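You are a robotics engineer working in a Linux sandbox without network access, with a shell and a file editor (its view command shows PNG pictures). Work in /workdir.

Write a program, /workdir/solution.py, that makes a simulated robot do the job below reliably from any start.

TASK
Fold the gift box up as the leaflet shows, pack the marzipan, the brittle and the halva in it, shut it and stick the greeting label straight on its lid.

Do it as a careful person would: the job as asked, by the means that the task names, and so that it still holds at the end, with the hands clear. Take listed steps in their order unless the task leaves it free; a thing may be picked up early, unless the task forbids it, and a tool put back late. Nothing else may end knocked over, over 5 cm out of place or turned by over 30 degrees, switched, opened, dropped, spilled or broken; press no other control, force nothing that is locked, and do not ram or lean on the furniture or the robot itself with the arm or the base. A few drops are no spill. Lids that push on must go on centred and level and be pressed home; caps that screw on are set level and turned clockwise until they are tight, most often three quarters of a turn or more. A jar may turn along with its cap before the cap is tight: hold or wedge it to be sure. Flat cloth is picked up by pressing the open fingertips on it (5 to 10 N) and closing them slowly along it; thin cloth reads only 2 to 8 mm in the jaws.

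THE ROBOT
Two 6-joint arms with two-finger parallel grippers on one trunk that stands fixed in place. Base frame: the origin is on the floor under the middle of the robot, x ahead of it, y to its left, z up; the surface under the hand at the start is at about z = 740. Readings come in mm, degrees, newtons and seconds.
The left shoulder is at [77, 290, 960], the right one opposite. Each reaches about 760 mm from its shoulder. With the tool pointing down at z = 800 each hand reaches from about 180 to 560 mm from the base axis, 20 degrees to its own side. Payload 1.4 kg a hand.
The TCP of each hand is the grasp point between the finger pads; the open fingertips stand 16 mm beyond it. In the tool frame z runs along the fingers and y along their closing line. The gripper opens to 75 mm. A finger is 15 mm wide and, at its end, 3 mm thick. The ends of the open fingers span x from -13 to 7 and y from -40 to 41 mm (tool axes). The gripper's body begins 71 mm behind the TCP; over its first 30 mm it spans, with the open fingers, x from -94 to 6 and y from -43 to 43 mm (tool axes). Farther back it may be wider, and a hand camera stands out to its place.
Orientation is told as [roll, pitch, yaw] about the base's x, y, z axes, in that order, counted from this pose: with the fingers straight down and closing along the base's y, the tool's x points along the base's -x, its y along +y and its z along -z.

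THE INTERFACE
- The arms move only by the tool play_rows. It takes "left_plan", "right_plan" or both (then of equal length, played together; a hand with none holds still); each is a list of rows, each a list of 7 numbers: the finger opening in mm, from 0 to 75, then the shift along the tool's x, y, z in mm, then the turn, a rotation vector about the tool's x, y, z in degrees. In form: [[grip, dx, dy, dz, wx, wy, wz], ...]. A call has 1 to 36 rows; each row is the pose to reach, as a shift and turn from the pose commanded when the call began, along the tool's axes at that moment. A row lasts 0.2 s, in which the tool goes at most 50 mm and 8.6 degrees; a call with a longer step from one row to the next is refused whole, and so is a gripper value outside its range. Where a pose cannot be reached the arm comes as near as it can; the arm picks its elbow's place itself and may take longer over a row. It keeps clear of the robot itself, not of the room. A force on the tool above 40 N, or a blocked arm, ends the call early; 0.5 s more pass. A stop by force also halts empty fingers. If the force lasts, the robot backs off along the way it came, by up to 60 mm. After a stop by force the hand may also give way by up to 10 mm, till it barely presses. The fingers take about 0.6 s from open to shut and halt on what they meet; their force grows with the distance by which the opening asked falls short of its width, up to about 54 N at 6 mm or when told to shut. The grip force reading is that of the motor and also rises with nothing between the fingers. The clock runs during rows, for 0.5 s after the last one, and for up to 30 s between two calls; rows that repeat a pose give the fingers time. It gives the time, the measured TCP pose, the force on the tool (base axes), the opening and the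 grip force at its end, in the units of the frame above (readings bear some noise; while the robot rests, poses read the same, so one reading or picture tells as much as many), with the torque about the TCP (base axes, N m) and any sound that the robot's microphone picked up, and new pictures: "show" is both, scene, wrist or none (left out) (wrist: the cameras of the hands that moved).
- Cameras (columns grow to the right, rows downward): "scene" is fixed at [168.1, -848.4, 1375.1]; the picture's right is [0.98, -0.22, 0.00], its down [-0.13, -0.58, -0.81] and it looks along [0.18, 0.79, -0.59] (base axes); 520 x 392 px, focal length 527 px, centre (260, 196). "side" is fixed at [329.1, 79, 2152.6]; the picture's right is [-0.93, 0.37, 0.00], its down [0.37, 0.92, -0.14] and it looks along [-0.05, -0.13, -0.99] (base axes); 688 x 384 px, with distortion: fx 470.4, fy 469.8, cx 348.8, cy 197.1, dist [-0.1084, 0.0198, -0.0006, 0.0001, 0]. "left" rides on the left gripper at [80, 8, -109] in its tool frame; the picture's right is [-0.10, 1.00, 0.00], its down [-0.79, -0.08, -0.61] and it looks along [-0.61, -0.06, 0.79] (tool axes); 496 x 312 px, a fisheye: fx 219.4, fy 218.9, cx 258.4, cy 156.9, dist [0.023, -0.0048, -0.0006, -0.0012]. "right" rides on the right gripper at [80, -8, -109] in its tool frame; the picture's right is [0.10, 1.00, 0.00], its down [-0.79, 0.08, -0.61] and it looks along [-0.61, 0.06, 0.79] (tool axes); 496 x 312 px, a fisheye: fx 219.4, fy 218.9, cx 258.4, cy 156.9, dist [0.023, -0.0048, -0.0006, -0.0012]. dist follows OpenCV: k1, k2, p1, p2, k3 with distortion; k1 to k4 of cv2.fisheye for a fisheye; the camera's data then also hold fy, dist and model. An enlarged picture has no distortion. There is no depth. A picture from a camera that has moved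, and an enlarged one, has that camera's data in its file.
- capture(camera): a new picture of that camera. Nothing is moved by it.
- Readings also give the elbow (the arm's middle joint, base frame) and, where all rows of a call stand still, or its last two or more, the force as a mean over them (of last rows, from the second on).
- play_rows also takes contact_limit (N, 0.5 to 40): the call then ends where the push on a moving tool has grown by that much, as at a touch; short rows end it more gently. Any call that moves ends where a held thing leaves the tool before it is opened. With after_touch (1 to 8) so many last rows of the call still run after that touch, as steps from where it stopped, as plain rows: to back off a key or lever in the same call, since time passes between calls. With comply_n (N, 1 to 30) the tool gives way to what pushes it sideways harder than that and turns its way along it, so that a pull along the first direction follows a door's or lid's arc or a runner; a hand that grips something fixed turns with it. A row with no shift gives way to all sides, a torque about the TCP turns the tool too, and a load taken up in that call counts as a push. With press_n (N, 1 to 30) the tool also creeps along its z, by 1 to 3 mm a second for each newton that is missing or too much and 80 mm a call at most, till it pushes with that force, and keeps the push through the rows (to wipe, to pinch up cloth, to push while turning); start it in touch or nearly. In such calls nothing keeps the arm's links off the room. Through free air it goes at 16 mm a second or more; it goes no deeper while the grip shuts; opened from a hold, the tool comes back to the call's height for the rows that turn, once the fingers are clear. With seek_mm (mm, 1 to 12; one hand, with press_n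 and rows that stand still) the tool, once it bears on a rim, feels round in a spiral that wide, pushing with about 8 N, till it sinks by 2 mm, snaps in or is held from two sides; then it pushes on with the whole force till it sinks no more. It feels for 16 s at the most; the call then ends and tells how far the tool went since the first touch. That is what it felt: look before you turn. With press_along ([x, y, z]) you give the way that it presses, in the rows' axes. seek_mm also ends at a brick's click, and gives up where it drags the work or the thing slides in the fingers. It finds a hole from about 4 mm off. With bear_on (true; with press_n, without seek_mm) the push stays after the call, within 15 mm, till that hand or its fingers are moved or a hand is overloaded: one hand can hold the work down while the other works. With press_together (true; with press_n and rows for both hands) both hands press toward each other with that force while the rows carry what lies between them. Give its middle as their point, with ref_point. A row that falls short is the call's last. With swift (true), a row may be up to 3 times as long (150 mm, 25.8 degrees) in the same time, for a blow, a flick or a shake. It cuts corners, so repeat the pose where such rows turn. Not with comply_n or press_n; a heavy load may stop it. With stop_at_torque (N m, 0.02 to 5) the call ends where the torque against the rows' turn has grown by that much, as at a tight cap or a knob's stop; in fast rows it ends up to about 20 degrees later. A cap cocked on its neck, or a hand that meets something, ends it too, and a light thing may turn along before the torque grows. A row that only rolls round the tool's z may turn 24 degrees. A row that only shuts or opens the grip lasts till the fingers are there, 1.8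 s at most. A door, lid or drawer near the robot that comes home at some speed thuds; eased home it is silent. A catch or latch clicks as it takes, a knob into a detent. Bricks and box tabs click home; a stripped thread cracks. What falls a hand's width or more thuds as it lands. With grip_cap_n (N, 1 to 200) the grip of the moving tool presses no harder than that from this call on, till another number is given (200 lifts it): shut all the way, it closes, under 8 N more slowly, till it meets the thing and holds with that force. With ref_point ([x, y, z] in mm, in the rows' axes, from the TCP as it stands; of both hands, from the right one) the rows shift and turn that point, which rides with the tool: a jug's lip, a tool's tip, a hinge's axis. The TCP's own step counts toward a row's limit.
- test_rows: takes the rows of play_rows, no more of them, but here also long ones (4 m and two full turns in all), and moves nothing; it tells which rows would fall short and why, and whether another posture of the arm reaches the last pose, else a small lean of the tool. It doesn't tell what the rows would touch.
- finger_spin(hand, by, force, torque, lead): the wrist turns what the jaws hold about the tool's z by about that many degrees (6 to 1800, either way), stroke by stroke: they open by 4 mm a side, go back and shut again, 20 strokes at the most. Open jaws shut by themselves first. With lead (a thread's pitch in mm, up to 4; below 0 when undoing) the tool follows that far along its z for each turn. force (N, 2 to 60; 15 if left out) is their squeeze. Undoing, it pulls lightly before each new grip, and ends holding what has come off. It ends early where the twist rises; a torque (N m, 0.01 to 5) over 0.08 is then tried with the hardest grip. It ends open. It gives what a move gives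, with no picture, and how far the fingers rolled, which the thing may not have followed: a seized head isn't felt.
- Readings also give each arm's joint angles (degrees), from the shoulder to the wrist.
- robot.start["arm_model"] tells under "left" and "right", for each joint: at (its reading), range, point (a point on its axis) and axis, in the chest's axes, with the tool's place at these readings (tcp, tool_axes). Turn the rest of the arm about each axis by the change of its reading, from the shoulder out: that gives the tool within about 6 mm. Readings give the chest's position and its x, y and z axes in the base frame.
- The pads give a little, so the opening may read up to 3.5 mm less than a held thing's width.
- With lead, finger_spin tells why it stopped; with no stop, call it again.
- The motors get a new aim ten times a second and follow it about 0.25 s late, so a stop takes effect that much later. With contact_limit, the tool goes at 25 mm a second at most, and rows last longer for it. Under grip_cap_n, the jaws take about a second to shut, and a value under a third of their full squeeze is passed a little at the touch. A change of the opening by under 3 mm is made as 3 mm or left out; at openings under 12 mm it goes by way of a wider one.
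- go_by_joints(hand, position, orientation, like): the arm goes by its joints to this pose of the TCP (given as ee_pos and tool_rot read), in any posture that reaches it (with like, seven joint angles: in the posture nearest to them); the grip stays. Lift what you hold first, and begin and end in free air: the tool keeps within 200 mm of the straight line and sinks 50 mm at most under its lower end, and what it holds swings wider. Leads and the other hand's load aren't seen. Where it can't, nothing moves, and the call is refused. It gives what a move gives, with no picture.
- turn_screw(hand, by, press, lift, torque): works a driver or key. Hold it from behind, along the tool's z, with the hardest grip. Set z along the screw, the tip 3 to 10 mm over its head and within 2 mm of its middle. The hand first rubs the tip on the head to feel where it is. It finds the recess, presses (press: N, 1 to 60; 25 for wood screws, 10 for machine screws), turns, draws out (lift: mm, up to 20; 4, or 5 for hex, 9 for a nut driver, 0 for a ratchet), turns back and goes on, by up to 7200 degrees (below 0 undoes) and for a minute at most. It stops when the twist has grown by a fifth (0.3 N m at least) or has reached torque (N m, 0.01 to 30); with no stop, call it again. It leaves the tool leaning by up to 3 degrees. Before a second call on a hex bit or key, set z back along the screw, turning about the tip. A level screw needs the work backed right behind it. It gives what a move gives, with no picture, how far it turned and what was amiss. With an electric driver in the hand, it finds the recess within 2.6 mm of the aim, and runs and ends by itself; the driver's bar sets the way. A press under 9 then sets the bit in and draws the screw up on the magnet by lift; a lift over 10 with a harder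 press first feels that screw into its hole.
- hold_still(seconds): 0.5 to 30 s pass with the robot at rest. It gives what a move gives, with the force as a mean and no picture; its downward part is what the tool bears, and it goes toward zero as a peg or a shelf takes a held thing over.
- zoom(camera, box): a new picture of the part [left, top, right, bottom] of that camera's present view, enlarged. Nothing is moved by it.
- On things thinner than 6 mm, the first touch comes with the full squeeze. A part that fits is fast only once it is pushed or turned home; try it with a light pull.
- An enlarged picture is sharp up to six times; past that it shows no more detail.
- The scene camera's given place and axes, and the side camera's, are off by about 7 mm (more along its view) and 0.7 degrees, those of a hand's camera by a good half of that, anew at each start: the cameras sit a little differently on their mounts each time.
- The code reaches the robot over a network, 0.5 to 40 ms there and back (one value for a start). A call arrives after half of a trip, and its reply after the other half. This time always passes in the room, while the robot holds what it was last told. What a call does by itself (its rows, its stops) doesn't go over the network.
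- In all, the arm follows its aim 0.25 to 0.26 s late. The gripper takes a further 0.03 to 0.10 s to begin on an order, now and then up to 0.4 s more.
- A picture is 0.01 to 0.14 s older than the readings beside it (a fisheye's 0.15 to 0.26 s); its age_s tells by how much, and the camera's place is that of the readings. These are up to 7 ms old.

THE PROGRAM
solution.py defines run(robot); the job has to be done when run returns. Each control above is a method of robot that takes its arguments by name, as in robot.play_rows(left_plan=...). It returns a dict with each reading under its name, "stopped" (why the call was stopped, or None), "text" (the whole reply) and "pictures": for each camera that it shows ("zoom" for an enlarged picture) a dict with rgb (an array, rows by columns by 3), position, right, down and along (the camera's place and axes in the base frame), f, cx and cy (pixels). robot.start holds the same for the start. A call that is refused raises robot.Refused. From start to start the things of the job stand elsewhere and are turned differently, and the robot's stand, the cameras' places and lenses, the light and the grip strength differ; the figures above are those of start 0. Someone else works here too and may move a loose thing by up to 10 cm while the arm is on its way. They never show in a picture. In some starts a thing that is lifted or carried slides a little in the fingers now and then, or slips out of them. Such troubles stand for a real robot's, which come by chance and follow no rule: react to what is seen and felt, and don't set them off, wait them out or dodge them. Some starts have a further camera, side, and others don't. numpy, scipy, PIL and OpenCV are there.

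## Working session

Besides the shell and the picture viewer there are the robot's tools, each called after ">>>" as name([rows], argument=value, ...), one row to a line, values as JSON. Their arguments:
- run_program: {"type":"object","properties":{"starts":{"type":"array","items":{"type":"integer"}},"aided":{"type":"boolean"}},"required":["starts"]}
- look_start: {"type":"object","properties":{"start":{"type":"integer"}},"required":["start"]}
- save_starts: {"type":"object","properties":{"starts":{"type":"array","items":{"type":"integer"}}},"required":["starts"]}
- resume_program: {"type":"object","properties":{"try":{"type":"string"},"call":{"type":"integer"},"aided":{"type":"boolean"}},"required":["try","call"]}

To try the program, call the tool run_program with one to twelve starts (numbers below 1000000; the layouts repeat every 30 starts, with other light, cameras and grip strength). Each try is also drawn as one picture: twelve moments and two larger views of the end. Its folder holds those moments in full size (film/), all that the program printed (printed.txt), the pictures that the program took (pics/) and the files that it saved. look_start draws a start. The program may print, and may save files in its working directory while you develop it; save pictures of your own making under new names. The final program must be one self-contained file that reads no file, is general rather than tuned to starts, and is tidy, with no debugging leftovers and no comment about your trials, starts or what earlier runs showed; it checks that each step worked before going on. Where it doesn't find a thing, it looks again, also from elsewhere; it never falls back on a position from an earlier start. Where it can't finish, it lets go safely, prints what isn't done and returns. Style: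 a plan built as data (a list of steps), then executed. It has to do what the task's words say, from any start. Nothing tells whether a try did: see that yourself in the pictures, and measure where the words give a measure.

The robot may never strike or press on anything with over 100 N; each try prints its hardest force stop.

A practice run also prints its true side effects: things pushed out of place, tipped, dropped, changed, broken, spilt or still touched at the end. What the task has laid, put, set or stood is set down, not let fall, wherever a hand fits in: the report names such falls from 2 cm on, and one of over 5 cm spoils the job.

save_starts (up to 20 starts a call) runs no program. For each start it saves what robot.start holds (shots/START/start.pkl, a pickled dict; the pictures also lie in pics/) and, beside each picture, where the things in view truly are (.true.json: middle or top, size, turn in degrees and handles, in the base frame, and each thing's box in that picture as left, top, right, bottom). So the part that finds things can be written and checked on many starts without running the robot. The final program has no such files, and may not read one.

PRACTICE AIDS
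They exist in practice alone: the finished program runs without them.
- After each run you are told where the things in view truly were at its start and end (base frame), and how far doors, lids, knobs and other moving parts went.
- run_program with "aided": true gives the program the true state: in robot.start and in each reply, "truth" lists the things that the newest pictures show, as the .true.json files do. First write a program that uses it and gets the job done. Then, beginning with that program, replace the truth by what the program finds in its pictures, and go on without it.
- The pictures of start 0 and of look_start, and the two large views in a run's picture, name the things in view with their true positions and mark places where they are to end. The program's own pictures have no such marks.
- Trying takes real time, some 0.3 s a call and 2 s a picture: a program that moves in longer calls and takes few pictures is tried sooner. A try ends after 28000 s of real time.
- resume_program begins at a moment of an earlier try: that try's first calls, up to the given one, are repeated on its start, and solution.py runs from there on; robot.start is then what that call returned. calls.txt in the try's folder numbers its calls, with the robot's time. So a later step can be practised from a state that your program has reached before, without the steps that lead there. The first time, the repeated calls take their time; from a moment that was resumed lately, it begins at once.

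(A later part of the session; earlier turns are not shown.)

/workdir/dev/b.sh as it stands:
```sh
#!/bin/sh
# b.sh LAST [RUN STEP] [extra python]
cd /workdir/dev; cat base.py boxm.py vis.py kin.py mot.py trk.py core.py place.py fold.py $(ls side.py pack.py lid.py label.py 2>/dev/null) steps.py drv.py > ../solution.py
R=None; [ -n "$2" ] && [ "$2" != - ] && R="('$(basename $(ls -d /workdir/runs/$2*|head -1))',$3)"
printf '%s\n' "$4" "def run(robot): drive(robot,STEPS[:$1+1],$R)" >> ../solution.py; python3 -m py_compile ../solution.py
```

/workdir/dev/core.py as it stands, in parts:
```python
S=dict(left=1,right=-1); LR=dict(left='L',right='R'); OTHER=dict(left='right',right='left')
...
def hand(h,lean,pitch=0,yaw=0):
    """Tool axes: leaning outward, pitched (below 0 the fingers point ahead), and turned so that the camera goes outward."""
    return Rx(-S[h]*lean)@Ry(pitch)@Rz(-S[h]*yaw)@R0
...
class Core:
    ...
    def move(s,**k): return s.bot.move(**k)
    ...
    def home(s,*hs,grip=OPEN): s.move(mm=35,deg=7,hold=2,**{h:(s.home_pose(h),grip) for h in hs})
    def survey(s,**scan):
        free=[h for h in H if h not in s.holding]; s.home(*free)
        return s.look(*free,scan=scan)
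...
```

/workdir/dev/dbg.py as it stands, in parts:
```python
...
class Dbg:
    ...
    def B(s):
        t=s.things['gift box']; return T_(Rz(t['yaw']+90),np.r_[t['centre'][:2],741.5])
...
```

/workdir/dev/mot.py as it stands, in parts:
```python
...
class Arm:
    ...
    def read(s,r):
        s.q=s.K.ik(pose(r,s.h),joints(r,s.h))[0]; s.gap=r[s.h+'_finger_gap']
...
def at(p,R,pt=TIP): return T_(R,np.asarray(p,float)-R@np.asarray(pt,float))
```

```bash
cd /workdir; cat dev/place.py dev/fold.py dev/side.py dev/steps.py dev/drv.py
```

```text
SIZE=dict(marzipan=(100,32,18),brittle=(75,42,17),halva=(60,46,18))
def rectangle(T,length,width): return tf(T,[(x,y,0) for x in np.linspace(-length/2,length/2,13) for y in np.linspace(-width/2,width/2,13) if length/2 in(x,-x) or width/2 in(y,-y)])
# The room that the work takes beside the box, clear of each neighbour: from x, to x, out to y (box frame).
FLAPS=dict(feeder=[(-63,63,232)],board=[(-63,63,232)])
ROOM=dict(
    walls=dict(feeder=[(-63,63,232),(-130,170,235)],board=[(-63,63,232)]),
    right=dict(feeder=[(-16,88,278)],board=[(-63,63,232)]),
    left=dict(feeder=[(-150,150,170)],board=[(-63,63,232),(-16,10,246)],sweets=[(-40,45,262)]))
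class Placing(Core):
    def clearance(s,places,room):
        near=dict(feeder=np.vstack([rectangle(s.label,85,60),rectangle(s.label@planar(40,0,0),120,118)]),board=rectangle(s.board,250,130),
                  sweets=np.vstack([rectangle(T,*SIZE[n][:2]) for n,T in s.sweets.items()]))
        least=np.full(len(places),99.); si,co=sincos(places[:,2:])
        for name,spans in room.items():
            dx,dy=near[name][:,0]-places[:,:1],near[name][:,1]-places[:,1:2]; x,y=co*dx+si*dy,np.abs(co*dy-si*dx)
            for x0,x1,out in spans:
                a,b=np.maximum(x0-x,x-x1),y-out; least=np.minimum(least,np.where((a>0)&(b>0),np.hypot(a,b),np.maximum(a,b)).min(1))
        return least
    def best_place(s,work,low,high):
        """Where to put the box, with x between low and high, so that the work has room; None if it has that already."""
        now=np.array([*s.B[:2,3],yaw_of(s.B)])
        places=np.array([now]+[(x,y,a) for x in np.arange(low,high+1,10) for y in range(-140,101,10) for a in range(-20,21,5)])
        x,y,a=places.T; cost=3*np.maximum(0,28-s.clearance(places,ROOM[work]))+np.abs(a)*.6+np.abs(y)*.1+(x-low)*.2+np.abs(x-np.clip(x,low-8,high+8))*5
        cost[0]-=14; best=np.argmin(cost)
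        return planar(*places[best],CARD_Z) if best else None
    def slide_box(s,work,low,high):
        """Takes the box by its front wall and slides it to where the next work has room."""
        place=s.best_place(work,low,high)
        if place is None: return
        print('   to',ints([*place[:2,3],yaw_of(place)]))
        h='right' if place[1,3]+s.B[1,3]<0 else 'left'
        for g in H: s.let_go(g)
        s.survey(); wall=88
        def grip(depth): return frames({'front':wall})['front']@at([-XL+depth,S[h]*42,0],Ry(-90)@hand(h,15,0,90))
        s.aim(30,**{h:[grip(-70),grip(-20)]}); s.follow({h:[(grip(24),30),(grip(24),0)]},hold=2,kw=dict(grip_cap_n=25)); s.gripping('the front wall',h)
        s.frame={g:E@inv(s.B)@place for g,E in s.frame.items()}; s.B=place
        s.follow({h:[(grip(24),0)]},mm=12,deg=3,hold=2); s.follow({h:[(grip(24),30)]*3+[(grip(-60),30)]},mm=20,kw=dict(grip_cap_n=200)); s.survey()
def prising(length,start,squeeze,top):
    """The way of a pad that lifts a flap by its edge: distance from the hinge, height, squeeze, and press on the table."""
    edge=length*sincos(start)[1]-2; way=[(edge,0,0,4),(edge,0,squeeze,4),(edge,0,squeeze,4),(edge,0,squeeze,0)]
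    for a in np.linspace(start,top,9)[1:]:
        below=max(length*sincos(start)[0],np.interp(a,(22,55),(0,15)))
        way.append((length*sincos(a)[1]-2,length*sincos(a)[0]-below,squeeze*np.interp(a,(0,45,65),(1,.7,.1)),0))
    return way
class Fold(Placing):
    def pads(s,x,way,lean=14,**k):
        """Moves both outer finger pads alike; way: (y, z, squeeze, press). Returns where the pads are in the box frame."""
        pad={h:[1,S[h]*OPEN/2,15] for h in H}
        s.follow({h:[(at([x,S[h]*y,z+s.floor[h]],hand(h,lean),pad[h]),OPEN,[0,-S[h]*f,-fz]) for y,z,f,fz in way] for h in H},**k)
        return {h:tf(inv(s.frame[h])@s.arm[h].pose(),pad[h]) for h in H}
    def prise(s,x,root,length,top=40):
        """Lifts two opposite flaps off the table by squeezing their edges between the hands' pads."""
        edge=root+length; s.floor={h:0 for h in H}
        s.aim(OPEN,**{h:[at([x,S[h]*(edge+12),z],hand(h,14),[1,S[h]*OPEN/2,15]) for z in (90,28)] for h in H})
        p=s.pads(x,[(edge+12,12,0,0),(edge+12,-1.5,0,0),(edge+12,-1.5,0,4)],hold=1); s.floor={h:p[h][2]+1.5 for h in H}
        s.pads(x,[(edge-2,-1.5,0,4),(edge-2,-1.5,9,4)],mm=5,hold=1)
        arc=[(root+length*sincos(a)[1]-2,length*sincos(a)[0]-3,9*(1-a/70),0) for a in (6,12,20,30,top)]
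        s.pads(x,[(edge-2,-1.5,9,0)]+arc,mm=5,hold=10)
        s.pads(x,[(arc[-1][0]+4,arc[-1][1]-6,0,0),(edge+12,20,0,0)],mm=12,hold=2)
    def ear_grip(s,h,wall,ear=58,slant=38,out=32,along=38,side=0):
        """The tool's pose (box frame) with a back ear between the pads, the fingers slanted in the ear's plane."""
        u,w=np.array([0,S[h],0.]),np.array([1,0,0.]); si,co=sincos(slant); name='earB'+LR[h]
        return frames({'back':wall,name:ear})[name]@at([XW+along,S[h]*(YEAR+out),side],axes(-(co*u+si*w),si*u-co*w),[1,0,15])
    def prise_back_ears(s):
        s.survey(); s.prise(88,YEAR,56.8); s.ang.update(earBL=16,earBR=16); s.look(*H,scan=dict(earBL=(0,40),earBR=(0,40)))
    def raise_back(s):
        """Takes the back wall by both ears, stands it up and carries the blank to the working place by it."""
        arc=[(YEAR+56.8*sincos(a)[1],56.8*sincos(a)[0]-15,0,0) for a in (22,30,40,50,58)]
        s.pads(88,[(YEAR+63,4,0,0)]+arc,mm=8,hold=1)
        def first(h,wall,out=32): return s.ear_grip(h,wall,58,0,out,28)
        s.follow({h:[(first(h,0,38),14),(first(h,0),14),(first(h,0),0)] for h in H},hold=2); s.gripping('an ear',*H)
        start={h:up(s.frame[h],-2) for h in H}; way=inv(s.B)@s.place
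        def carried(h,t): return start[h]@interp(np.eye(4),way,t)
        s.move(mm=10,hold=2,**{h:[(carried(h,.5*(a/48)**2)@first(h,a),0) for a in (8,16,24,32,40,48)] for h in H})
        for h in H:
            a,b=carried(h,.5)@first(h,48),carried(h,.5)@s.ear_grip(h,48)
            s.move(mm=10,hold=2,**{h:[(a,16),(b,16),(b,16),(b,0)]}); s.gripping('an ear',h)
        s.move(mm=10,hold=2,**{h:[(carried(h,.5+.5*t)@s.ear_grip(h,48+38*t),0) for t in (.2,.4,.6,.8,1)] for h in H})
        s.B=s.place; s.frame={h:carried(h,1) for h in H}; s.ang.update(back=86,earBL=58,earBR=58)
    def crease_back(s):
        """The left hand clamps its ear flat, the right pushes the other flat; then the left folds the wall far over, so that it stays upright."""
        def flat(wall,out=33,along=40,side=0): return s.ear_grip('left',wall,0,62,out,along,side)@planar(0,0,180)
        def aside(h,y=180,z=110): return at([0,S[h]*y,z],hand(h,28,-10,-10))
        def release(h):
            s.holding={OTHER[h]}; s.ang['earB'+LR[h]]=34
            s.follow({h:[(s.ear_grip(h,86),26),(s.ear_grip(h,86),26),(s.ear_grip(h,86,out=70,along=70),26),(aside(h),OPEN)]},mm=20,deg=7,hold=3)
            s.look(h,scan={'back':(60,100),'earB'+LR[h]:(15,60)},moved=(15,15,5))
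        release('left'); wall=s.ang['back']; s.ang['earBL']=2
        s.follow({'left':[(flat(wall,75,85,18),OPEN),(flat(wall,62,55,18),OPEN),(flat(wall,33,34,16),OPEN)]},mm=14,deg=7,hold=1)
        s.follow({'left':[(flat(wall,33,34,16*t),max(10,OPEN*t)) for t in (.7,.4,.1,0)]+[(flat(wall),10),(flat(wall),0)]},mm=8,hold=3); s.gripping('the ear','left')
        release('right'); way=s.stroke('right','earBR',[(s.ang['earBR']+22,8,-36,90),(-4,8,-36,90)],(XW+28,-YEAR-40),1)
        s.follow({'right':[(up(way[0][0],70),0)]},mm=25,deg=7); s.follow({'right':[way[0][:2]]+way}); s.wait(5)
        s.follow({'right':[way[0][:2],(up(way[0][0],70),0),(at([-20,-250,160],hand('right',15,0,60)),0)]},mm=25,deg=7)
        s.follow({'left':[(flat(a),0) for a in (95,105,115,125,135,143)]},hold=1); s.wait(8)
        s.follow({'left':[(flat(a),0) for a in (130,115,100,87)]+[(flat(87),60),(flat(87,side=12),60),(flat(87,70,80,12),60),(aside('left',z=140),OPEN)]},mm=15,deg=7)
        s.holding=set(); s.ang.update(back=80,earBL=8,earBR=10); s.survey(back=(0,100),earBL=(0,60),earBR=(0,60),lid=(0,40))
    def lift_front(s):
        """Prises the front wall off the table with a finger pad, while the left hand pins the base right behind it."""
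        h='right'; gap=46; s.hold('left',(19,12),hand('left',41,-6,90),14)
        def pad(r,z,f=0,fz=0,y=-48): return at([-XW-r,y,z],hand(h,0,-18,90),[1,gap/2,15]),gap,[f,.35*f,-fz]
        s.aim(gap,right=[pad(74,90,y=-110)[0],pad(74,28)[0]])
        for _ in range(3):
            s.follow({h:[pad(74,12),pad(74,-1.5),pad(74,-1.5,0,4)]},hold=1); floor=max(-3,tf(inv(s.frame[h])@s.arm[h].pose(),[1,gap/2,15])[2])
            s.follow({h:[pad(r,floor+z,f,fz) for r,z,f,fz in prising(62.4,s.ang['front'],7,68)]},mm=6,hold=12); s.peek('lifted'); print(s.state(['front']),s.bot.err(h))
            s.follow({h:[pad(50,32),pad(76,30)]},hold=3); s.look(h,scan=dict(front=(0,60)))
            if s.ang['front']>24: return
        raise Trouble('the front wall did not lift')
    def crease_front(s):
        h='right'; way=s.stroke(h,'front',[(s.ang['front']+5,14,-28,90),(90,32,-22,75),(115,38,-18,45),(146,40,-15,20)],(-XW-46,-28))
        s.follow({h:[(up(back_off(way[0][0],8),-6)@planar(0,22,0),0)]+way+[(*way[-1][:2],way[-1][2]*1.6)]})
        s.wait(8)
        s.follow({h:[w[:2] for w in way[::-2][:4]]+[(at((-100,-40,60),hand(h,28,-18,80)),0),(at((-90,-90,120),hand(h,20,-5,80)),0)]},mm=18)
        s.let_go('left'); s.ang.update(front=80); s.survey(front=(0,100),earFR=(0,40))
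        if s.ang['front']<70: raise Trouble('the front wall does not stand')
    def crease_ear(s,h,wall):
        """Swings an ear far in, stroking it downward so that its wall stays upright. A finger of the other hand keeps the wall from tipping inward."""
        ear='ear'+wall+LR[h]; sign=1 if wall=='B' else -1; keys=EAR_KEYS[wall]; spots=[(sign*(XW+z),S[h]*(YEAR+42)) for z in (26,28,22,10)]
        if h in s.holding: s.let_go(h); s.home(h)
        s.hold(OTHER[h],(sign*5,-S[h]*45),hand(OTHER[h],25,0,90),14,OPEN)
        way=s.stroke(h,ear,[(s.ang[ear]-15,*keys[0][1:])]+keys[1:],spots); first=way[0][0]
        if wall=='B':
            s.aim(**{h:[at((10,S[h]*190,z),hand(h,45,-15)) for z in (120,75)]}); way=[(at((82,S[h]*172,54),hand(h,45,-4)),0)]+way
        else: s.aim(**{h:[back_off(first,90),back_off(first,45)]})
        s.follow({h:way}); s.wait(6)
        leave=s.stroke(h,ear,[keys[3],keys[2],(62,*keys[2][1:])],[spots[3],spots[3],spots[2]])
        s.follow({h:[w[:2] for w in leave]+[(back_off(leave[-1][0],80),0)]},mm=18)
        s.ang[ear]=80; s.survey(**{ear:(0,100)})
EAR_KEYS=dict(F=[(0,14,-18,90),(45,22,-18,70),(95,40,-10,35),(147,48,-6,20)],B=[(0,45,0,0),(45,48,-6,0),(95,48,-24,0),(149,42,-44,0)])
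ROOT=(YTOP+YIN)/2
def side_angles(h,outer,fold):
    top=np.interp(fold,(0,65,90),(0,25,90)); return {'outer'+LR[h]:outer,'top'+LR[h]:top,'inner'+LR[h]:2*fold-top}
def on_flap(h,outer,fold,r=42,off=0):
    """Distance from the middle and height of a spot on the outside of a side flap's inner wall, r from its crease."""
    p=tf(frames(side_angles(h,outer,fold))['inner'+LR[h]],[0,S[h]*(YIN+r),-HALF_T-off])
    return abs(p[1]),p[2]
class Sides(Fold):
    def flap(s,h): return s.ang['outer'+LR[h]],(s.ang['top'+LR[h]]+s.ang['inner'+LR[h]])/2
    def lift_side(s,h):
        """Prises up a side flap's edge, then takes hold of it and raises the flap, while the other hand pins the base."""
        gap=40; n=LR[h]
        if h in s.holding: s.let_go(h); s.home(h)
        s.hold(OTHER[h],(-4,-S[h]*50),hand(OTHER[h],25,0,90),20,66)
        def pad(u,z,f=0,fz=0,lean=14,pitch=0,gap=gap): return at([-8,S[h]*u,z],hand(h,lean,pitch),[1,S[h]*gap/2,15]),gap,[0,-S[h]*f,-fz]
        s.aim(gap,**{h:[pad(240,110)[0],pad(240,30)[0]]})
        s.follow({h:[pad(240,12),pad(240,-1.5),pad(240,-1.5,0,4)]},hold=1); floor=max(-3,tf(inv(s.frame[h])@s.arm[h].pose(),[1,S[h]*gap/2,15])[2])
        if floor>8: raise Trouble('the finger does not get down beside the flap')
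        way=[pad(ROOT+r,floor+z,f,fz) for r,z,f,fz in prising(63.7,0,11,68)]
        s.follow({h:way+[pad(ROOT+6,42,1,0,8),pad(ROOT-8,40,1,0,0,-5,30)]},mm=6); s.wait(2)
        def grip(outer,gap=0): return pad(YW+68*sincos(outer)[1]+2+gap/4,68*sincos(outer)[0]+34,0,0,0,-10,gap)
        s.follow({h:[grip(0,14),grip(0)]},hold=2,kw=dict(grip_cap_n=20)); s.gripping('the side flap',h)
        s.follow({h:[grip(a) for a in (15,30,45,58,68)]}); s.wait(3)
        s.follow({h:[grip(55),grip(42),grip(42,36),grip(42,36),(up(grip(42,36)[0],55),36)]},mm=18,kw=dict(grip_cap_n=200))
        s.follow({h:[(at([-60,S[h]*170,135],hand(h,10,-25)),OPEN)]},mm=25,hold=3)
        s.ang.update(side_angles(h,38,22)); s.look(h,must=False); s.ang.update(side_angles(h,38,22))
    def hold_back_wall(s,h):
        """Takes this side's back ear and sets it down on the base, so that the back wall stands upright."""
        def grip(wall): return frames({'back':wall})['back']@inv(frames({'back':90})['back'])@at([20,S[h]*97,20],hand(h,0,-36))
        s.let_go(h); first=grip(s.ang['back']); s.aim(40,**{h:[back_off(first,110),back_off(first,65)]})
        s.follow({h:[(first,40),(first,0)]},hold=2,kw=dict(grip_cap_n=25)); s.gripping('the ear',h)
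        s.follow({h:[(grip(80),0),(grip(90),0),(grip(90),0,[0,0,-7])]},hold=1); s.holding.add(h); s.ang['back']=90
    def roll_side(s,h):
        """Rolls a side flap over the ears in the open jaws, and pinches its tabs into their slots."""
        def cradle(outer,fold,height,off=0):
            inner=np.array(on_flap(h,outer,fold,42,off)); reach=max(YW+4,inner[0]+40*(fold<40))-inner[0]
            gap=np.hypot(reach,inner[1]-height); lean=np.degrees(np.arctan2(inner[1]-height,reach))
            return at([-12,S[h]*inner[0],inner[1]],hand(h,lean,-15),[1,-S[h]*gap/2,15]),gap
        a,b=s.flap(h); z=on_flap(h,a,b,42,18)[1]; first=cradle(a,min(b,39),z-35,18)
        s.follow({h:[(up(first[0],50),first[1]),first]},mm=25,deg=7)
        way=[cradle(*k) for k in ((56,28,50),(72,28,46),(86,28,43),(86,40,41),(86,50,36),(86,62,30),(86,72,25),(87,82,21))]; print([round(w[1]) for w in way])
        s.follow({h:way},mm=7,hold=2)
        T=at([-12,S[h]*95,20],hand(h,0,-15))
        r=s.follow({h:[(T,10),(T,0)]},hold=6,kw=dict(grip_cap_n=20)); print([l for l in r['text'].split('\n') if 'sound' in l or h+'_finger_gap' in l],[k for k in r if 'sound' in k]); s.wait(3)
        s.follow({h:[(T,30),(T,30),(T,30),(up(T,90),30)]},kw=dict(grip_cap_n=200),mm=20)
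        s.follow({h:[(at([-60,S[h]*150,125],hand(h,10,-25)),OPEN)]},mm=25,hold=3)
        s.ang.update(side_angles(h,90,90)); s.look(h,must=False); s.peek('after')
class Job(Sides):
    def choose_place(s):
        T=s.robot.things; left=min(T[n]['centre'][1] for n in ('marzipan','brittle','halva'))-70; right=T['greeting label']['centre'][1]+70
        s.place=planar(415,np.clip((left+right)/2+10,-90,60),0,CARD_Z)
STEPS=[('find_blank',),('calibrate',),('choose_place',),('prise_back_ears',),('raise_back',),('crease_back',),('lift_front',),('crease_front',),
 ('crease_ear','right','F'),('crease_ear','right','B'),('crease_ear','left','F'),('crease_ear','left','B'),
 ('slide_box','right',370,420),('lift_side','right'),('hold_back_wall','left'),('roll_side','right'),('slide_box','left',350,420),('lift_side','left'),('roll_side','left')]
def ints(v): return ','.join(f'{x:.0f}' for x in v)
SHORT={'front wall':'front','back wall':'back','lid':'lid','tuck flap':'tuck'}
for s_,n_ in (('left','L'),('right','R')):
    SHORT.update({s_+' outer wall':'outer'+n_,s_+' wall top':'top'+n_,s_+' inner wall':'inner'+n_,s_+' front ear':'earF'+n_,s_+' back ear':'earB'+n_,s_+' lid wing':'wing'+n_})
class Rec:
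    def __init__(s,robot,n):
        s._r=robot; s.start=robot.start; s.Refused=robot.Refused; s.n=n; s.things={}; s.fresh={}; s.eat(robot.start)
    def eat(s,r):
        for t in r.get('truth',[]):
            s.things[t['name']]=t
            if 'now' in t and t['name'][9:] in SHORT: s.fresh[SHORT[t['name'][9:]]]=t['now']
    def __getattr__(s,n):
        def f(**k):
            if n=='play_rows': s.fresh={}
            r=getattr(s._r,n)(**k); s.n+=1; s.eat(r); return r
        return f
class Dev(Job):
    def true_things(s):
        T=s.robot.things; L=T['greeting label']; sw=[T[n] for n in ('marzipan','brittle','halva')]; c=np.mean([t['centre'] for t in sw],0); ax=np.array(sw[0]['centre'])-sw[2]['centre']
        s.label=planar(*L['centre'][:2],L['yaw']+90,815); s.board=planar(*c[:2],np.degrees(np.arctan2(ax[1],ax[0])),748)
        s.sweets={t['name']:planar(*t['centre'][:2],t['yaw'],748) for t in sw}
    def true_B(s):
        t=s.robot.things['gift box']; return planar(*t['centre'][:2],t['yaw']+90,CARD_Z)
    def seen(s,hs,f):
        r=s.robot; D=inv(s.true_B())@f.B if r.things else np.eye(4); bad=[f'{n}={f.ang[n]:.0f}({a:.0f})' for n,a in r.fresh.items() if abs(a-f.ang[n])>5]
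        if bad or not f.sound() or f.share<.75 or np.linalg.norm(D[:2,3])>9 or VERBOSE:
            print(f'  look#{len(s.log)}',''.join(h[0] for h in hs),f.count,f'{f.share:.2f} d{ints([*D[:2,3],yaw_of(D)])}',*bad,*[ints(e[:3]) for e in f.errors if VERBOSE])
        s.log.append(dict(step=s.step,views=[(v.p,v.C,v.pivot,v.error) for v in f.views],hs=hs,hands={h:(a.pose(),a.gap) for h,a in s.arm.items()},B0=s.B,ang0=dict(s.ang),B=f.B,ang=dict(f.ang),shifts=f.shifts,true=dict(r.fresh),trueB=s.true_B() if r.things else None))
    def peek(s,name='',cam='scene',size=210,at=(10,0,60)):
        p=s.cams.get(cam) or s.robot.capture(camera=cam)['pictures'][cam]; s.cams[cam]=p
        m=tf(s.B,at); u=project(p,m); w=size*p['f']/np.linalg.norm(m-p['position']); hh,ww=p['rgb'].shape[:2]
        r=s.robot.zoom(camera=cam,box=[int(v) for v in (max(0,u[0]-w),max(0,u[1]-w*.7),min(ww,u[0]+w),min(hh,u[1]+w*.7))])
        s.peeks.append((f'{s.step} {name}',r['pictures']['zoom']['rgb']))
    def state(s,names=None): return ' '.join(f'{n}={a:.0f}' for n,a in s.ang.items() if abs(a)>9 and n not in s.robot.fresh).upper()+' '+ ' '.join(f'{n}={a:.0f}' for n,a in sorted(s.robot.fresh.items()) if (abs(a)>4 if names is None else n in names))
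    def follow(s,ways,**k):
        n=max(map(len,ways.values()))
        if not TRACE or n<=TRACE[0]+2 or not s.step.startswith(TSTEP): return super().follow(ways,**k)
        for i in range(0,n,TRACE[0]):
            r=super().follow({h:w[i:i+TRACE[0]] or w[-1:] for h,w in ways.items()},**k); [s.robot.capture(camera=c) for c in list(s.cams)+list(ways)]
            print('   ',i,s.state(TRACE[1:]).split('  ')[-1],*[f'{ints(tf(inv(s.frame[h])@s.arm[h].pose(),TIP))} e{ints(s.frame[h][:3,:3].T@s.bot.err(h))}' for h in ways])
            if TPEEK: s.peek(str(i),**TPEEK)
        return r
    def wait(s,seconds):
        super().wait(seconds)
        if PEEK: s.peek('wait'); [s.robot.capture(camera=c) for c in s.cams]; print('   held',s.state(),*[f'e{ints(s.bot.err(h))}' for h in H])
def drive(robot,steps,resume=None):
    """steps: names of Dev methods with arguments; resume: (run, index of the last step done)"""
    if resume:
        d=pickle.load(open(f'/workdir/runs/{resume[0]}/state{resume[1]}.pkl','rb')); s=Dev.__new__(Dev); s.robot=Rec(robot,d.pop('n')); s.robot.things=d.pop('things')
        s.bot=Bot.__new__(Bot); s.bot.robot=s.robot; s.bot.r=robot.start; s.arm=s.bot.arm={}
        for h,v in d.pop('arm').items():
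            a=s.arm[h]=Arm.__new__(Arm); a.__dict__.update(v); a.K=Kin.__new__(Kin); a.K.__dict__.update(v['K'])
        s.__dict__.update(d); s.ang.update(FIX)
        if not hasattr(s,'label'): s.true_things()
    else: s=Dev(Rec(robot,0)); s.cams={c:p for c,p in robot.start['pictures'].items() if c not in H}
    s.log=[]; s.peeks=[]; trail=[]; play=s.bot.play
    def logged(ways,**k):
        trail.extend((s.step,h,s.B,w[0],w[1]) for h,v in ways.items() for w in v); return play(ways,**k)
    s.bot.play=logged
    try:
        for i,(name,*args) in enumerate(steps):
            if resume and i<=resume[1]: continue
            s.step=f'{i}{name}'; getattr(s,name)(*args); t=s.robot.things.get('gift box')
            print(i,name,*args,'@',s.robot.n,ints([*t['centre'][:2],t['yaw']+90,t['tilt']]) if t else '',s.state())
            d={k:v for k,v in s.__dict__.items() if k not in ('robot','bot','arm','log','peeks')}
            pickle.dump({**d,'n':s.robot.n,'things':s.robot.things,'arm':{h:a.__dict__|{'K':a.K.__dict__} for h,a in s.arm.items()}},open(f'state{i}.pkl','wb'))
    except Trouble as e: print('TROUBLE',s.step,e); s.peek('trouble')
    finally: pickle.dump((s.log,s.peeks),open('log.pkl','wb')); pickle.dump(trail,open('trail.pkl','wb'))
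VERBOSE=0; PEEK=1; FIX={}; TRACE=None; TPEEK=None; TSTEP=""
```

```bash
cd /workdir; cat dev/vis.py dev/trk.py dev/sh2.py dev/off.py dev/geo.py
```

```text
def robust_fit(res,x,scale,steps=4,prior=None,eps=1e-2):
    """Gauss-Newton with Cauchy weights; prior: 1/sigma for each unknown"""
    x=np.array(x,float); P=np.zeros(len(x)) if prior is None else np.asarray(prior,float)**2
    for _ in range(steps):
        r=res(x); J=np.stack([(res(x+eps*e)-r)/eps for e in np.eye(len(x))],1)
        d=np.zeros(len(x))
        for _ in range(5):
            w=1/(1+((r+J@d)/scale)**2)/scale**2
            A=J.T@(J*w[:,None])+np.diag(P+1e-9); d=-np.linalg.solve(A,J.T@(w*r)+P*x)
        x=x+d
    return x,res(x),A
def peak(d,s):
    k=np.clip(np.argmax(d,1),1,d.shape[1]-2); a,b,c=np.take_along_axis(d,k[:,None]+[-1,0,1],1).T
    return s[k]+(s[1]-s[0])*np.clip(.5*(a-c)/np.minimum(a-2*b+c,-1e-6),-1,1),b
FINGER_BACK=[(6,3.3,11),(6,4.2,6),(6,5.3,0),(6,6.35,-6),(6,7.6,-12),(6,9.95,-18),(6,12.45,-24),(6,15,-30)]
FINGER_PAD=[(-9.7,.4,12),(-14.3,.4,7),(-19.8,.4,0),(-23.9,.4,-7),(-28.2,.4,-14)]
FINGER_END=[(6,1.5,14.8)]
def finger_edges(gap):
    P=np.array(FINGER_BACK+FINGER_PAD+FINGER_END)+[0,gap/2,0]; D=np.array([(0,1,0)]*8+[(0,-1,0)]*5+[(0,0,1.)])
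    return np.vstack([P,P*[1,-1,1]]),np.vstack([D,D*[1,-1,1]])
def fit_mount(pics,X,gap):
    p=pics[0]; img=cv2.GaussianBlur(np.mean([q['rgb'][...,1] for q in pics],0).astype(np.float32),(0,0),.6)
    P,D=finger_edges(gap); m=np.zeros(6)
    for reach in (14,8,5,3,2.5):
        u=project(p,P,X@delta(m)); n=project(p,P+D,X@delta(m))-u; n/=np.linalg.norm(n,axis=1)[:,None]
        s=np.arange(-reach-1,reach+1.1,.5); pr=np.log(sample(img,u[:,None]+s[None,:,None]*n[:,None])+20) if reach>4 else sample(img,u[:,None]+s[None,:,None]*n[:,None])
        t=u+peak(pr[:,4:]-pr[:,:-4],s[2:-2])[0][:,None]*n
        m,r,A=robust_fit(lambda m:((project(p,P,X@delta(m))-t)*n).sum(1),m,max(.4,reach/5),2,1/MOUNT_SPREAD)
    return m,A,np.median(np.abs(r))
MOUNT_SPREAD=np.array([2.5,2.5,4.5,.3,.3,.3])
NAMES=list(PANELS)
HULL={n:cv2.convexHull(p['poly'].astype(np.float32),clockwise=False)[:,0].astype(float) for n,p in PANELS.items()}
def half_planes(poly):
    d=np.roll(poly,-1,0)-poly; n=np.c_[d[:,1],-d[:,0]]/np.linalg.norm(d,axis=1)[:,None]
    return n,(n*poly).sum(1)
SIDES={n:half_planes(p) for n,p in HULL.items()}
def outside(name,P):
    n,c=SIDES[name]; return (P[...,:2]@n.T-c).max(-1)
def rims(step=3.):
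    rows=[]
    for k,(name,p) in enumerate(PANELS.items()):
        for a,b in zip(p['poly'],np.roll(p['poly'],-1,0)):
            L=np.linalg.norm(b-a)
            if L<6: continue
            d=(b-a)/L; n=np.array([d[1],-d[0]])
            for t in np.linspace(2.5,L-2.5,max(1,int(L/step))):
                q=a+d*t
                if abs(q[1])>227 and 19<abs(q[0])<45: continue
                joint=[max(k,j) for j,o in enumerate(NAMES) if (PANELS[o]['parent']==name or p['parent']==o) and outside(o,q+n)<0]
                rows.append([*q,0,*n,0,k,joint[0] if joint else -1])
    rows=np.array(rows); return rows[:,:3],rows[:,3:6],rows[:,6].astype(int),rows[:,7].astype(int)
RIM,RIM_OUT,RIM_PANEL,RIM_HINGE=rims()
def stack(B,ang):
    F=frames(ang); return B@np.array([F[n] for n in NAMES])
def carry(F,P,k): return np.einsum('nij,nj->ni',F[k,:3,:3],P)+F[k,:3,3]
def first_hit(F,eye,P,own):
    """how far along each ray from the eye through P (1 at P) it first meets a panel other than its own"""
    best=np.full(len(P),np.inf)
    for k,name in enumerate(NAMES):
        o=(eye-F[k,:3,3])@F[k,:3,:3]; d=(P-eye)@F[k,:3,:3]
        t=(np.sign(o[2])*HALF_T-o[2])/np.where(np.abs(d[:,2])<1e-9,1e-9,d[:,2])
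        best=np.where((t>0)&(t<best)&(own!=k)&(outside(name,o+t[:,None]*d)<0),t,best)
    return best
def corners(a,b): return np.array(np.meshgrid(*zip(a,b))).reshape(3,-1).T.astype(float)
def hand_parts(gap):
    plate=np.array([(6,0,16),(-5,0,16),(6,3.5,16),(6,8,-12),(-35,0,-15),(6,24,-50),(-55,0,-30),(6,0,-66)])
    root=np.array([(6,0,-30),(-55,0,-30),(-94,0,-43),(-94,0,-66),(6,24,-66),(6,24,-50),(-94,8,-66)])
    fingers=[(part+[0,gap/2,0])*[1,s,1] for part in (plate,root) for s in (1,-1)]
    return fingers+[corners((-94,-43,-90),(6,43,-66)),corners((-76,-32,-260),(-12,32,-90)),corners((76,-20,-135),(104,20,-107))]
def hand_mask(p,C,hands):
    mask=np.zeros(p['rgb'].shape[:2],np.uint8)
    for T,gap,own in hands:
        for part in hand_parts(gap)[:5 if own else 7]:
            P=tf(T,np.vstack([part,(part[:,None]+part[None]).reshape(-1,3)/2])); d=P-C[:3,3]
            P=P[d@C[:3,2]>.1*np.linalg.norm(d,axis=1)]
            if len(P)>2:
                hull=cv2.convexHull(project(p,P,C).astype(np.int32)); cv2.fillConvexPoly(mask,hull,1); cv2.polylines(mask,[hull],True,1,7 if own else 17)
    return mask
class View:
    """A picture, prepared for finding the card in it. error: spread of the camera's place about pivot (mm, degrees)."""
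    def __init__(s,p,C,hands=(),pivot=None,error=(4,1.2)):
        s.p,s.C,s.eye=p,C,C[:3,3]
        s.pivot=T_(np.eye(3),s.eye if pivot is None else pivot); s.error=np.repeat(error,3).astype(float)
        a=cv2.GaussianBlur(p['rgb'].astype(np.float32),(0,0),.8)
        s.green=np.log((a[...,1]+6)/(a[...,0]+6)); s.diff=a[...,1]-a[...,0]; s.light=np.log(a[...,1]+10)
        rows,cols=np.indices(a.shape[:2])
        s.free=1.-hand_mask(p,C,hands).astype(np.float32)
        if p.get('model')=='fisheye': s.free[np.hypot(cols-p['cx'],rows-p['cy'])>236]=0
    def px(s,P): return project(s.p,P,s.C)
    def shift(s,x): return s.pivot@delta(x)@inv(s.pivot)
    def edges(s,F,ang,which=None):
        """The rim points that should show: place on the panel, panel, pixel, outward normal, and whether card lies beyond."""
        fold=np.array([ang.get(n,0.) for n in NAMES]+[0])[RIM_HINGE]
        use=(RIM_HINGE<0)|(fold>30)
        if which is not None: use&=np.isin(RIM_PANEL,which)
        k,N,fold,cut=RIM_PANEL[use],RIM_OUT[use],fold[use],RIM_HINGE[use]<0
        side=np.sign(np.einsum('nj,nj->n',s.eye-F[k,:3,3],F[k,:3,2]))
        L=RIM[use]+side[:,None]*[0,0,HALF_T]-N*(np.where(side>0,1.1,-.5)*HALF_T*np.tan(np.radians(np.minimum(fold,140))/2))[:,None]
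        P=carry(F,L,k); u=s.px(P); far=np.linalg.norm(P-s.eye,axis=1)
        t=s.px(carry(F,L+np.cross([0,0,1],N),k))-u; n=np.c_[t[:,1],-t[:,0]]/(np.linalg.norm(t,axis=1)[:,None]+1e-9)
        scale=((s.px(carry(F,L+N,k))-u)*n).sum(1); n*=np.sign(scale)[:,None]; scale=np.abs(scale)
        band=((s.px(carry(F,L-side[:,None]*[0,0,2*HALF_T],k))-u)*n).sum(1)
        ok=(scale>.12)&((P-s.eye)@s.C[:3,2]>.2*far)&(sample(s.free,u[:,None])[:,0]>.99)&((1-first_hit(F,s.eye,P,k))*far<2.5)
        beyond=first_hit(F,s.eye,carry(F,L+N*(3/np.maximum(scale,.3))[:,None],k),k)
        card=np.isfinite(beyond)&~(cut&(band>1.2))
        ok&=~(card&cut&((beyond-1)*far<6))
        return L[ok],k[ok],u[ok],n[ok],card[ok]
    def response(s,u,n,card,reach):
        """How much each place along the normals looks like the card's edge."""
        t=np.arange(-reach-2,reach+2.1,.5); pts=u[:,None]+t[None,:,None]*n[:,None]
        g,l,free,d=(sample(m,pts) for m in (s.green,s.light,s.free,s.diff))
        colour=np.clip((g[:,:-8]-.08)/.1,0,1)*np.clip((g[:,:-8]-np.minimum(g[:,6:-2],g[:,8:])-.06)/.12,0,1)
        colour*=np.clip((d[:,2:-6]-d[:,6:-2])/np.maximum(d[:,:-8],3),0,None)
        shade=np.clip((np.minimum(g[:,:-8],g[:,8:])-.08)/.1,0,1)*np.abs(l[:,2:-6]-l[:,6:-2])*2.5
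        return t[4:-4],np.nan_to_num(np.where(card[:,None],np.maximum(colour,shade),colour)*free[:,:-8]*free[:,8:])
    def score(s,F,ang,which=None,reach=2):
        """Rim points that lie on an edge count for the model, the others against it."""
        L,k,u,n,card=s.edges(F,ang,which)
        if len(u)==0: return 0.
        t,r=s.response(u,n,card,reach)
        return float(((np.minimum(r/.4,1)*np.exp(-.5*(t/reach)**2)).max(1)-np.where(card,.2,.4)).sum())
def family(name):
    ks=[]
    for k,n in enumerate(NAMES):
        if n==name or (PANELS[n]['parent'] and NAMES.index(PANELS[n]['parent']) in ks): ks.append(k)
    return ks
def planar(x,y,yaw,z=0.): return T_(Rz(yaw),[x,y,z])
class Fit:
    """The box's pose and hinge angles, and for each view the shift by which that camera sees it displaced."""
    def __init__(s,views,B,ang):
        s.views,s.B,s.ang=views,B,dict(ang); s.shifts=[np.eye(4)]*len(views); s.errors=np.zeros((len(views),6))
        s.count=0; s.share=0.; s.sigma={}; s.seen={}
    def score(s,ang=None,which=None,reach=2):
        ang=ang or s.ang; F=stack(s.B,ang)
        return sum(v.score(E@F,ang,which,reach) for v,E in zip(s.views,s.shifts))
    def scan(s,name,low,high):
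        """Tries a hinge over its range and keeps the angle that the pictures bear out best."""
        tries=np.arange(low,high+1,3.)
        scores=[s.score({**s.ang,name:a},family(name),3)-.02*abs(a-s.ang.get(name,0)) for a in tries]
        s.ang[name]=tries[np.argmax(scores)]
    def refine(s,spread,moved=(10,10,3),reaches=(14,8,5,3,2.5)):
        """Moves the model onto the edges in view. spread: how far off each hinge may be; moved: likewise the box."""
        free=list(spread); m=3+6*len(s.views); B,ang=s.B,s.ang
        x=np.r_[np.zeros(3),s.errors.ravel(),np.zeros(len(free))]
        prior=1/np.concatenate([moved,*[v.error for v in s.views],[spread[n] for n in free]])
        def state(x): return B@planar(*x[:3]),{**ang,**{n:ang.get(n,0.)+d for n,d in zip(free,x[m:])}},[v.shift(e) for v,e in zip(s.views,x[3:m].reshape(-1,6))]
        for reach in reaches:
            s.B,s.ang,s.shifts=state(x); F=stack(s.B,s.ang); found=[]; tally=[]
            for v,E in zip(s.views,s.shifts):
                L,k,u,n,card=v.edges(E@F,s.ang); off=top=np.zeros(0)
                if len(u):
                    t,r=v.response(u,n,card,reach); off,top=peak(r*np.exp(-.5*(t/reach)**2),t)
                ok=top>.12; found.append((L[ok],k[ok],(u+off[:,None]*n)[ok],n[ok],np.where(card,.6,1)[ok]))
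                tally.append(np.c_[k,card,ok&(np.abs(off)<1.3)])
            if sum(len(f[0]) for f in found)<20: return s
            def misses(x):
                B,ang,shifts=state(x); F=stack(B,ang)
                return np.concatenate([((v.px(carry(E@F,L,k))-goal)*n).sum(1)*w for v,E,(L,k,goal,n,w) in zip(s.views,shifts,found)])
            x,_,A=robust_fit(misses,x,max(.6,reach/4),2,prior*2)
        s.B,s.ang,s.shifts=state(x); s.errors=x[3:m].reshape(-1,6); k,card,good=np.vstack(tally).T
        s.count=int(good.sum()); s.share=good[card==0].sum()/max(1,(card==0).sum())
        s.sigma=dict(zip(free,2*np.sqrt(np.diag(np.linalg.inv(A)))[m:])); s.seen={n:int(good[k==j].sum()) for j,n in enumerate(NAMES)}
        return s
    def sound(s): return s.count>60 and s.share>.62
def inner_points(step=22.):
    P,k=[],[]
    for j,name in enumerate(NAMES):
        low,high=HULL[name].min(0)+7,HULL[name].max(0)-7
        grid=np.array([(x,y,0) for x in np.linspace(low[0],high[0],int((high[0]-low[0])/step)+2) for y in np.linspace(low[1],high[1],int(max(0,high[1]-low[1])/step)+2)])
        grid=grid[outside(name,grid)<-5]; P.append(grid); k+=[j]*len(grid)
    return np.vstack(P),np.array(k)
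INNER,INNER_PANEL=inner_points()
def search(views,B,ang,shift,turn,keep=4):
    """The poses within shift (mm) and turn (degrees) of B at which the model covers the most green, best first."""
    F=stack(np.eye(4),ang); cut=np.flatnonzero(RIM_HINGE<0)[::5]
    inner=carry(F,INNER,INNER_PANEL); ring=carry(F,RIM[cut]+16*RIM_OUT[cut],RIM_PANEL[cut])
    steps=np.arange(-shift,shift+1,12.); grid=np.array([(x,y,0) for x in steps for y in steps]); turns=np.arange(-turn,turn+1,5.)
    total=np.zeros((len(turns),len(grid)))
    for v in views:
        clear=ring[np.isinf(first_hit(F,tf(inv(B),v.eye),ring,-1))]; P=np.vstack([inner,clear])
        weight=np.r_[np.ones(len(inner)),-.7*np.ones(len(clear))]; evidence=cv2.blur(np.clip(v.green/.2,-1,1)*v.free,(5,5))
        for j,a in enumerate(turns):
            W=tf(B@planar(0,0,a),P)+grid[:,None]; ahead=(W-v.eye)@v.C[:3,2]>10
            total[j]+=(np.nan_to_num(sample(evidence,v.px(W)))*ahead)@weight
    out=[]
    for _ in range(keep):
        j,i=np.unravel_index(np.argmax(total),total.shape); out.append(planar(*grid[i,:2],0)@B@planar(0,0,turns[j]))
        total[np.ix_(np.abs(turns-turns[j])<8,np.linalg.norm(grid-grid[i],axis=1)<20)]=-np.inf
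    return out
exec(open('/workdir/dev/lib.py').read())
import os
def getrun(a): return sorted(glob.glob('/workdir/runs/*'),key=os.path.getmtime)[-1] if a=='-' else glob.glob(f'/workdir/runs/{a}*')[0]
def views_of(e): return [View(p,C,[(*e['hands'][h],h==c) for h in H],pv[:3,3],er[[0,3]]) for c,(p,C,pv,er) in zip(e['hs'],e['views'])]
if __name__=='__main__':
    log,peeks=pickle.load(open(getrun(sys.argv[1])+'/log.pkl','rb')); ims=[]; W=int(os.environ.get('W',400))
    for a in sys.argv[2:]:
        if a[0]=='p':
            for i in (eval(f'[{a[1:]}]') if a[1:] else range(len(peeks))): ims.append((f'p{i} {peeks[i][0]}',(255*(peeks[i][1]/255.)**.7).astype(np.uint8)))
        else:
            for i in eval(f'[{a}]'):
                e=log[i]
                for v,E in zip(views_of(e),e['shifts']): ims.append((f"{i} {e['step']}",draw_edges(v,E@e['B'],e['ang'],max(1,W/496))))
    out=[]
    for n,a in ims:
        a=cv2.resize(a,(W,int(a.shape[0]*W/a.shape[1])),interpolation=cv2.INTER_AREA); cv2.putText(a,n,(3,14),0,.5,(255,255,0),1,cv2.LINE_AA); out.append(a)
    save('a.png',tile(out,min(len(out),int(os.environ.get('N',4)))))
exec(open('/workdir/dev/geo.py').read())
_gt=touch
for f in ('core','place','fold','side','pack','lid','label'):
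    try: exec(open(f'/workdir/dev/{f}.py').read())
    except FileNotFoundError: pass
def fake(B,ang,cls=None):
    s=(cls or Fold).__new__(cls or Fold); s.B=B; s.ang={**{n:0. for n in NAMES},**ang}; s.frame={h:B for h in H}; s.holding=set(); return s
def check(s,h,way,panel=None,angs=None,holder=None,skip=(),every=1):
    for i,w in list(enumerate(way))[::every]:
        T,g=w[:2]; q,e,m=reach(h,s.B@T); pp=parts(h,s.B@T,g,q); P=tf(inv(s.B),np.vstack(list(pp.values())))
        A={**s.ang,panel:angs[i]} if panel else s.ang
        print(round(angs[i]) if panel else i,tf(T,TIP).round(),'e',round(e),'m',round(m),'u',round(np.abs(P[P[:,2]<82,1]).max(initial=0)),'hh',hh(pp,holder)[0] if holder else '','cam',pp['cam'].mean(0).round(),clear(pp,s.B,A,skip=skip+((panel,) if panel else ())))
def check_stroke(s,h,panel,keys,spot,holder=None,every=2,**k):
    way=s.stroke(h,panel,keys,spot,**k); K=np.array(keys,float); angs=np.interp(np.linspace(0,len(K)-1,len(way)),range(len(K)),K[:,0]); check(s,h,way,panel,angs,holder,every=every)
exec(open('/workdir/dev/lib.py').read())
_d,_=shot(7); KIN={h:Kin(_d['arm_model'][h]) for h in H}; SG=dict(left=1,right=-1)
def _plate():
    zs=np.array([15,11,6,0,-7,-15,-22,-30,-40,-50,-60]); xe=np.interp(-zs,[-15,-6,15,30,40,43,60],[-4,-14,-35,-55,-75,-94,-94]); th=np.interp(-zs,[-15,0,12,30,50,60],[3,5.3,7.6,15,24,24]); o=[]
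    for z,x0,t in zip(zs,xe,th):
        for x in np.linspace(x0,6,max(2,int((6-x0)/9)+1)):
            o+=[(x,0,z),(x,max(3,t*np.interp(x,[x0,6],[.25,1])),z)]
    return np.array(o)
PL=_plate()
def _box(a,b,s=12):
    g=np.meshgrid(*[np.linspace(p,q,max(2,int((q-p)/s)+1)) for p,q in zip(a,b)],indexing='ij'); P=np.stack(g,-1).reshape(-1,3)
    return P[((P==a)|(P==b)).any(1)]
RAIL=_box([-94,-43,-90],[6,43,-66]); MOTOR=np.array([(-44.5+29*np.cos(a),29*np.sin(a),z) for a in np.arange(0,6.2,.5) for z in np.arange(-195,-89,15)])
CAM=np.vstack([_box([76,-20,-135],[104,20,-107]),np.linspace([-15,0,-130],[80,0,-122],9)])
_S=np.random.RandomState(0).randn(40,3); _S/=np.linalg.norm(_S,axis=1)[:,None]
def parts(h,T,gap,q=None):
    o={'f+':tf(T,PL+[0,gap/2,0]),'f-':tf(T,(PL+[0,gap/2,0])*[1,-1,1]),'rail':tf(T,RAIL),'motor':tf(T,MOTOR),'cam':tf(T,CAM)}
    if q is not None:
        _,p,a=KIN[h].chain(q)
        o['wrist']=np.vstack([c+33*_S for c in (p[4],p[4]-20*a[4],p[3],(p[3]+p[4])/2)])
        o['arm']=np.vstack([c+30*_S for c in np.linspace(p[3],p[2],6)])
    return o
def reach(h,T,q=None):
    K=KIN[h]; q,e=K.ik(T,[30,50,60,60,90,30] if q is None else q,60)
    return q,e,np.minimum(q-K.rng[:,0],K.rng[:,1]-q)[2:].min()
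def pdist(P,poly):
    a=poly; d=np.roll(poly,-1,0)-a; r=P[:,None,:2]-a
    t=np.clip((r*d).sum(2)/(d*d).sum(1),0,1); e=np.linalg.norm(r-t[...,None]*d,axis=2).min(1)
    ins=((d[:,0]*r[...,1]-d[:,1]*r[...,0])>=-1e-6).all(1)
    return np.hypot(np.where(ins,0,e),P[:,2])-1.5
def clear(pp,B,ang,skip=(),lim=12):
    F=frames(ang); o={}
    for k,P in pp.items():
        o[k,'table']=P[:,2].min()-740
        for n in PANELS:
            o[k,n]=pdist(tf(inv(B@F[n]),P),HULL[n]).min()
    return {f'{k}/{n}':round(v) for (k,n),v in o.items() if v<lim and not any(n.startswith(s) and k[0]=='f' for s in skip)}
def hh(p1,p2):
    from scipy.spatial import cKDTree
    return min((round(cKDTree(a).query(b)[0].min()),k,n) for k,a in p1.items() for n,b in p2.items())
def BX(x,y=0,yaw=0): return T_(Rz(yaw),[x,y,741.5])
def frame(z,x):
    z=np.array(z,float); z/=np.linalg.norm(z); x=np.array(x,float); x=x-z*(x@z); x/=np.linalg.norm(x); return np.stack([x,np.cross(z,x),z],1)
def fingers(gap): return np.vstack([PL+[0,gap/2,0],(PL+[0,gap/2,0])*[1,-1,1]])
def dense(gap):
    zs=np.linspace(15,-50,27); xe=np.interp(-zs,[-15,-6,15,30,40,43,60],[-4,-14,-35,-55,-75,-94,-94]); th=np.interp(-zs,[-15,0,12,30,50,60],[3,5.3,7.6,15,24,24])
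    P=np.vstack([np.c_[xe,0*zs+3,zs],np.c_[0*zs+6,th,zs],np.c_[xe,0*zs,zs],np.c_[0*zs+6,0*zs,zs]])+[0,gap/2,0]
    return np.vstack([P,P*[1,-1,1]])
def touch(F,poly,R,spot,gap=0,side=-1):
    """tool pose with the tip over `spot` of the panel and the fingers just touching its face"""
    T=at([*spot,0],F[:3,:3].T@R); P=tf(T,dense(gap)); ins=pdist(P*[1,1,0],poly)<-1
    T[2,3]+=side*(1.5-(P[ins,2]*side).min()); return F@T
def hand(h,lean,pitch,yaw): return Rx(-SG[h]*lean)@Ry(pitch)@Rz(-SG[h]*yaw)@R0
```

```bash
cd /workdir; sed -i "s/hand(OTHER\[h\],25,0,90),20,66)/hand(OTHER[h],25,0,90),16,66)/; s/prising(63.7,0,11,68)/prising(63.7,0,7,68)/" dev/side.py
python3 - <<'E'
import re
p='/workdir/dev/core.py'; t=open(p).read()
t=t.replace("    def survey(s,**scan):","    def park(s,h): s.move(mm=35,deg=7,**{h:s.B@at([-25,S[h]*215,190],hand(h,15,0,60))})\n    def survey(s,**scan):")
open(p,'w').write(t)
p='/workdir/dev/place.py'; t=open(p).read()
t=t.replace("s.survey(); wall=88","s.survey(); s.park(OTHER[h]); wall=88")
open(p,'w').write(t)
E
dev/b.sh 15 061 11 "TSTEP='15'; TRACE=(2,'outerR','topR','innerR','earFR','earBR','front','back'); TPEEK=dict(cam='scene',size=130,at=(0,-110,40))"
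```

```text
(no output)
```

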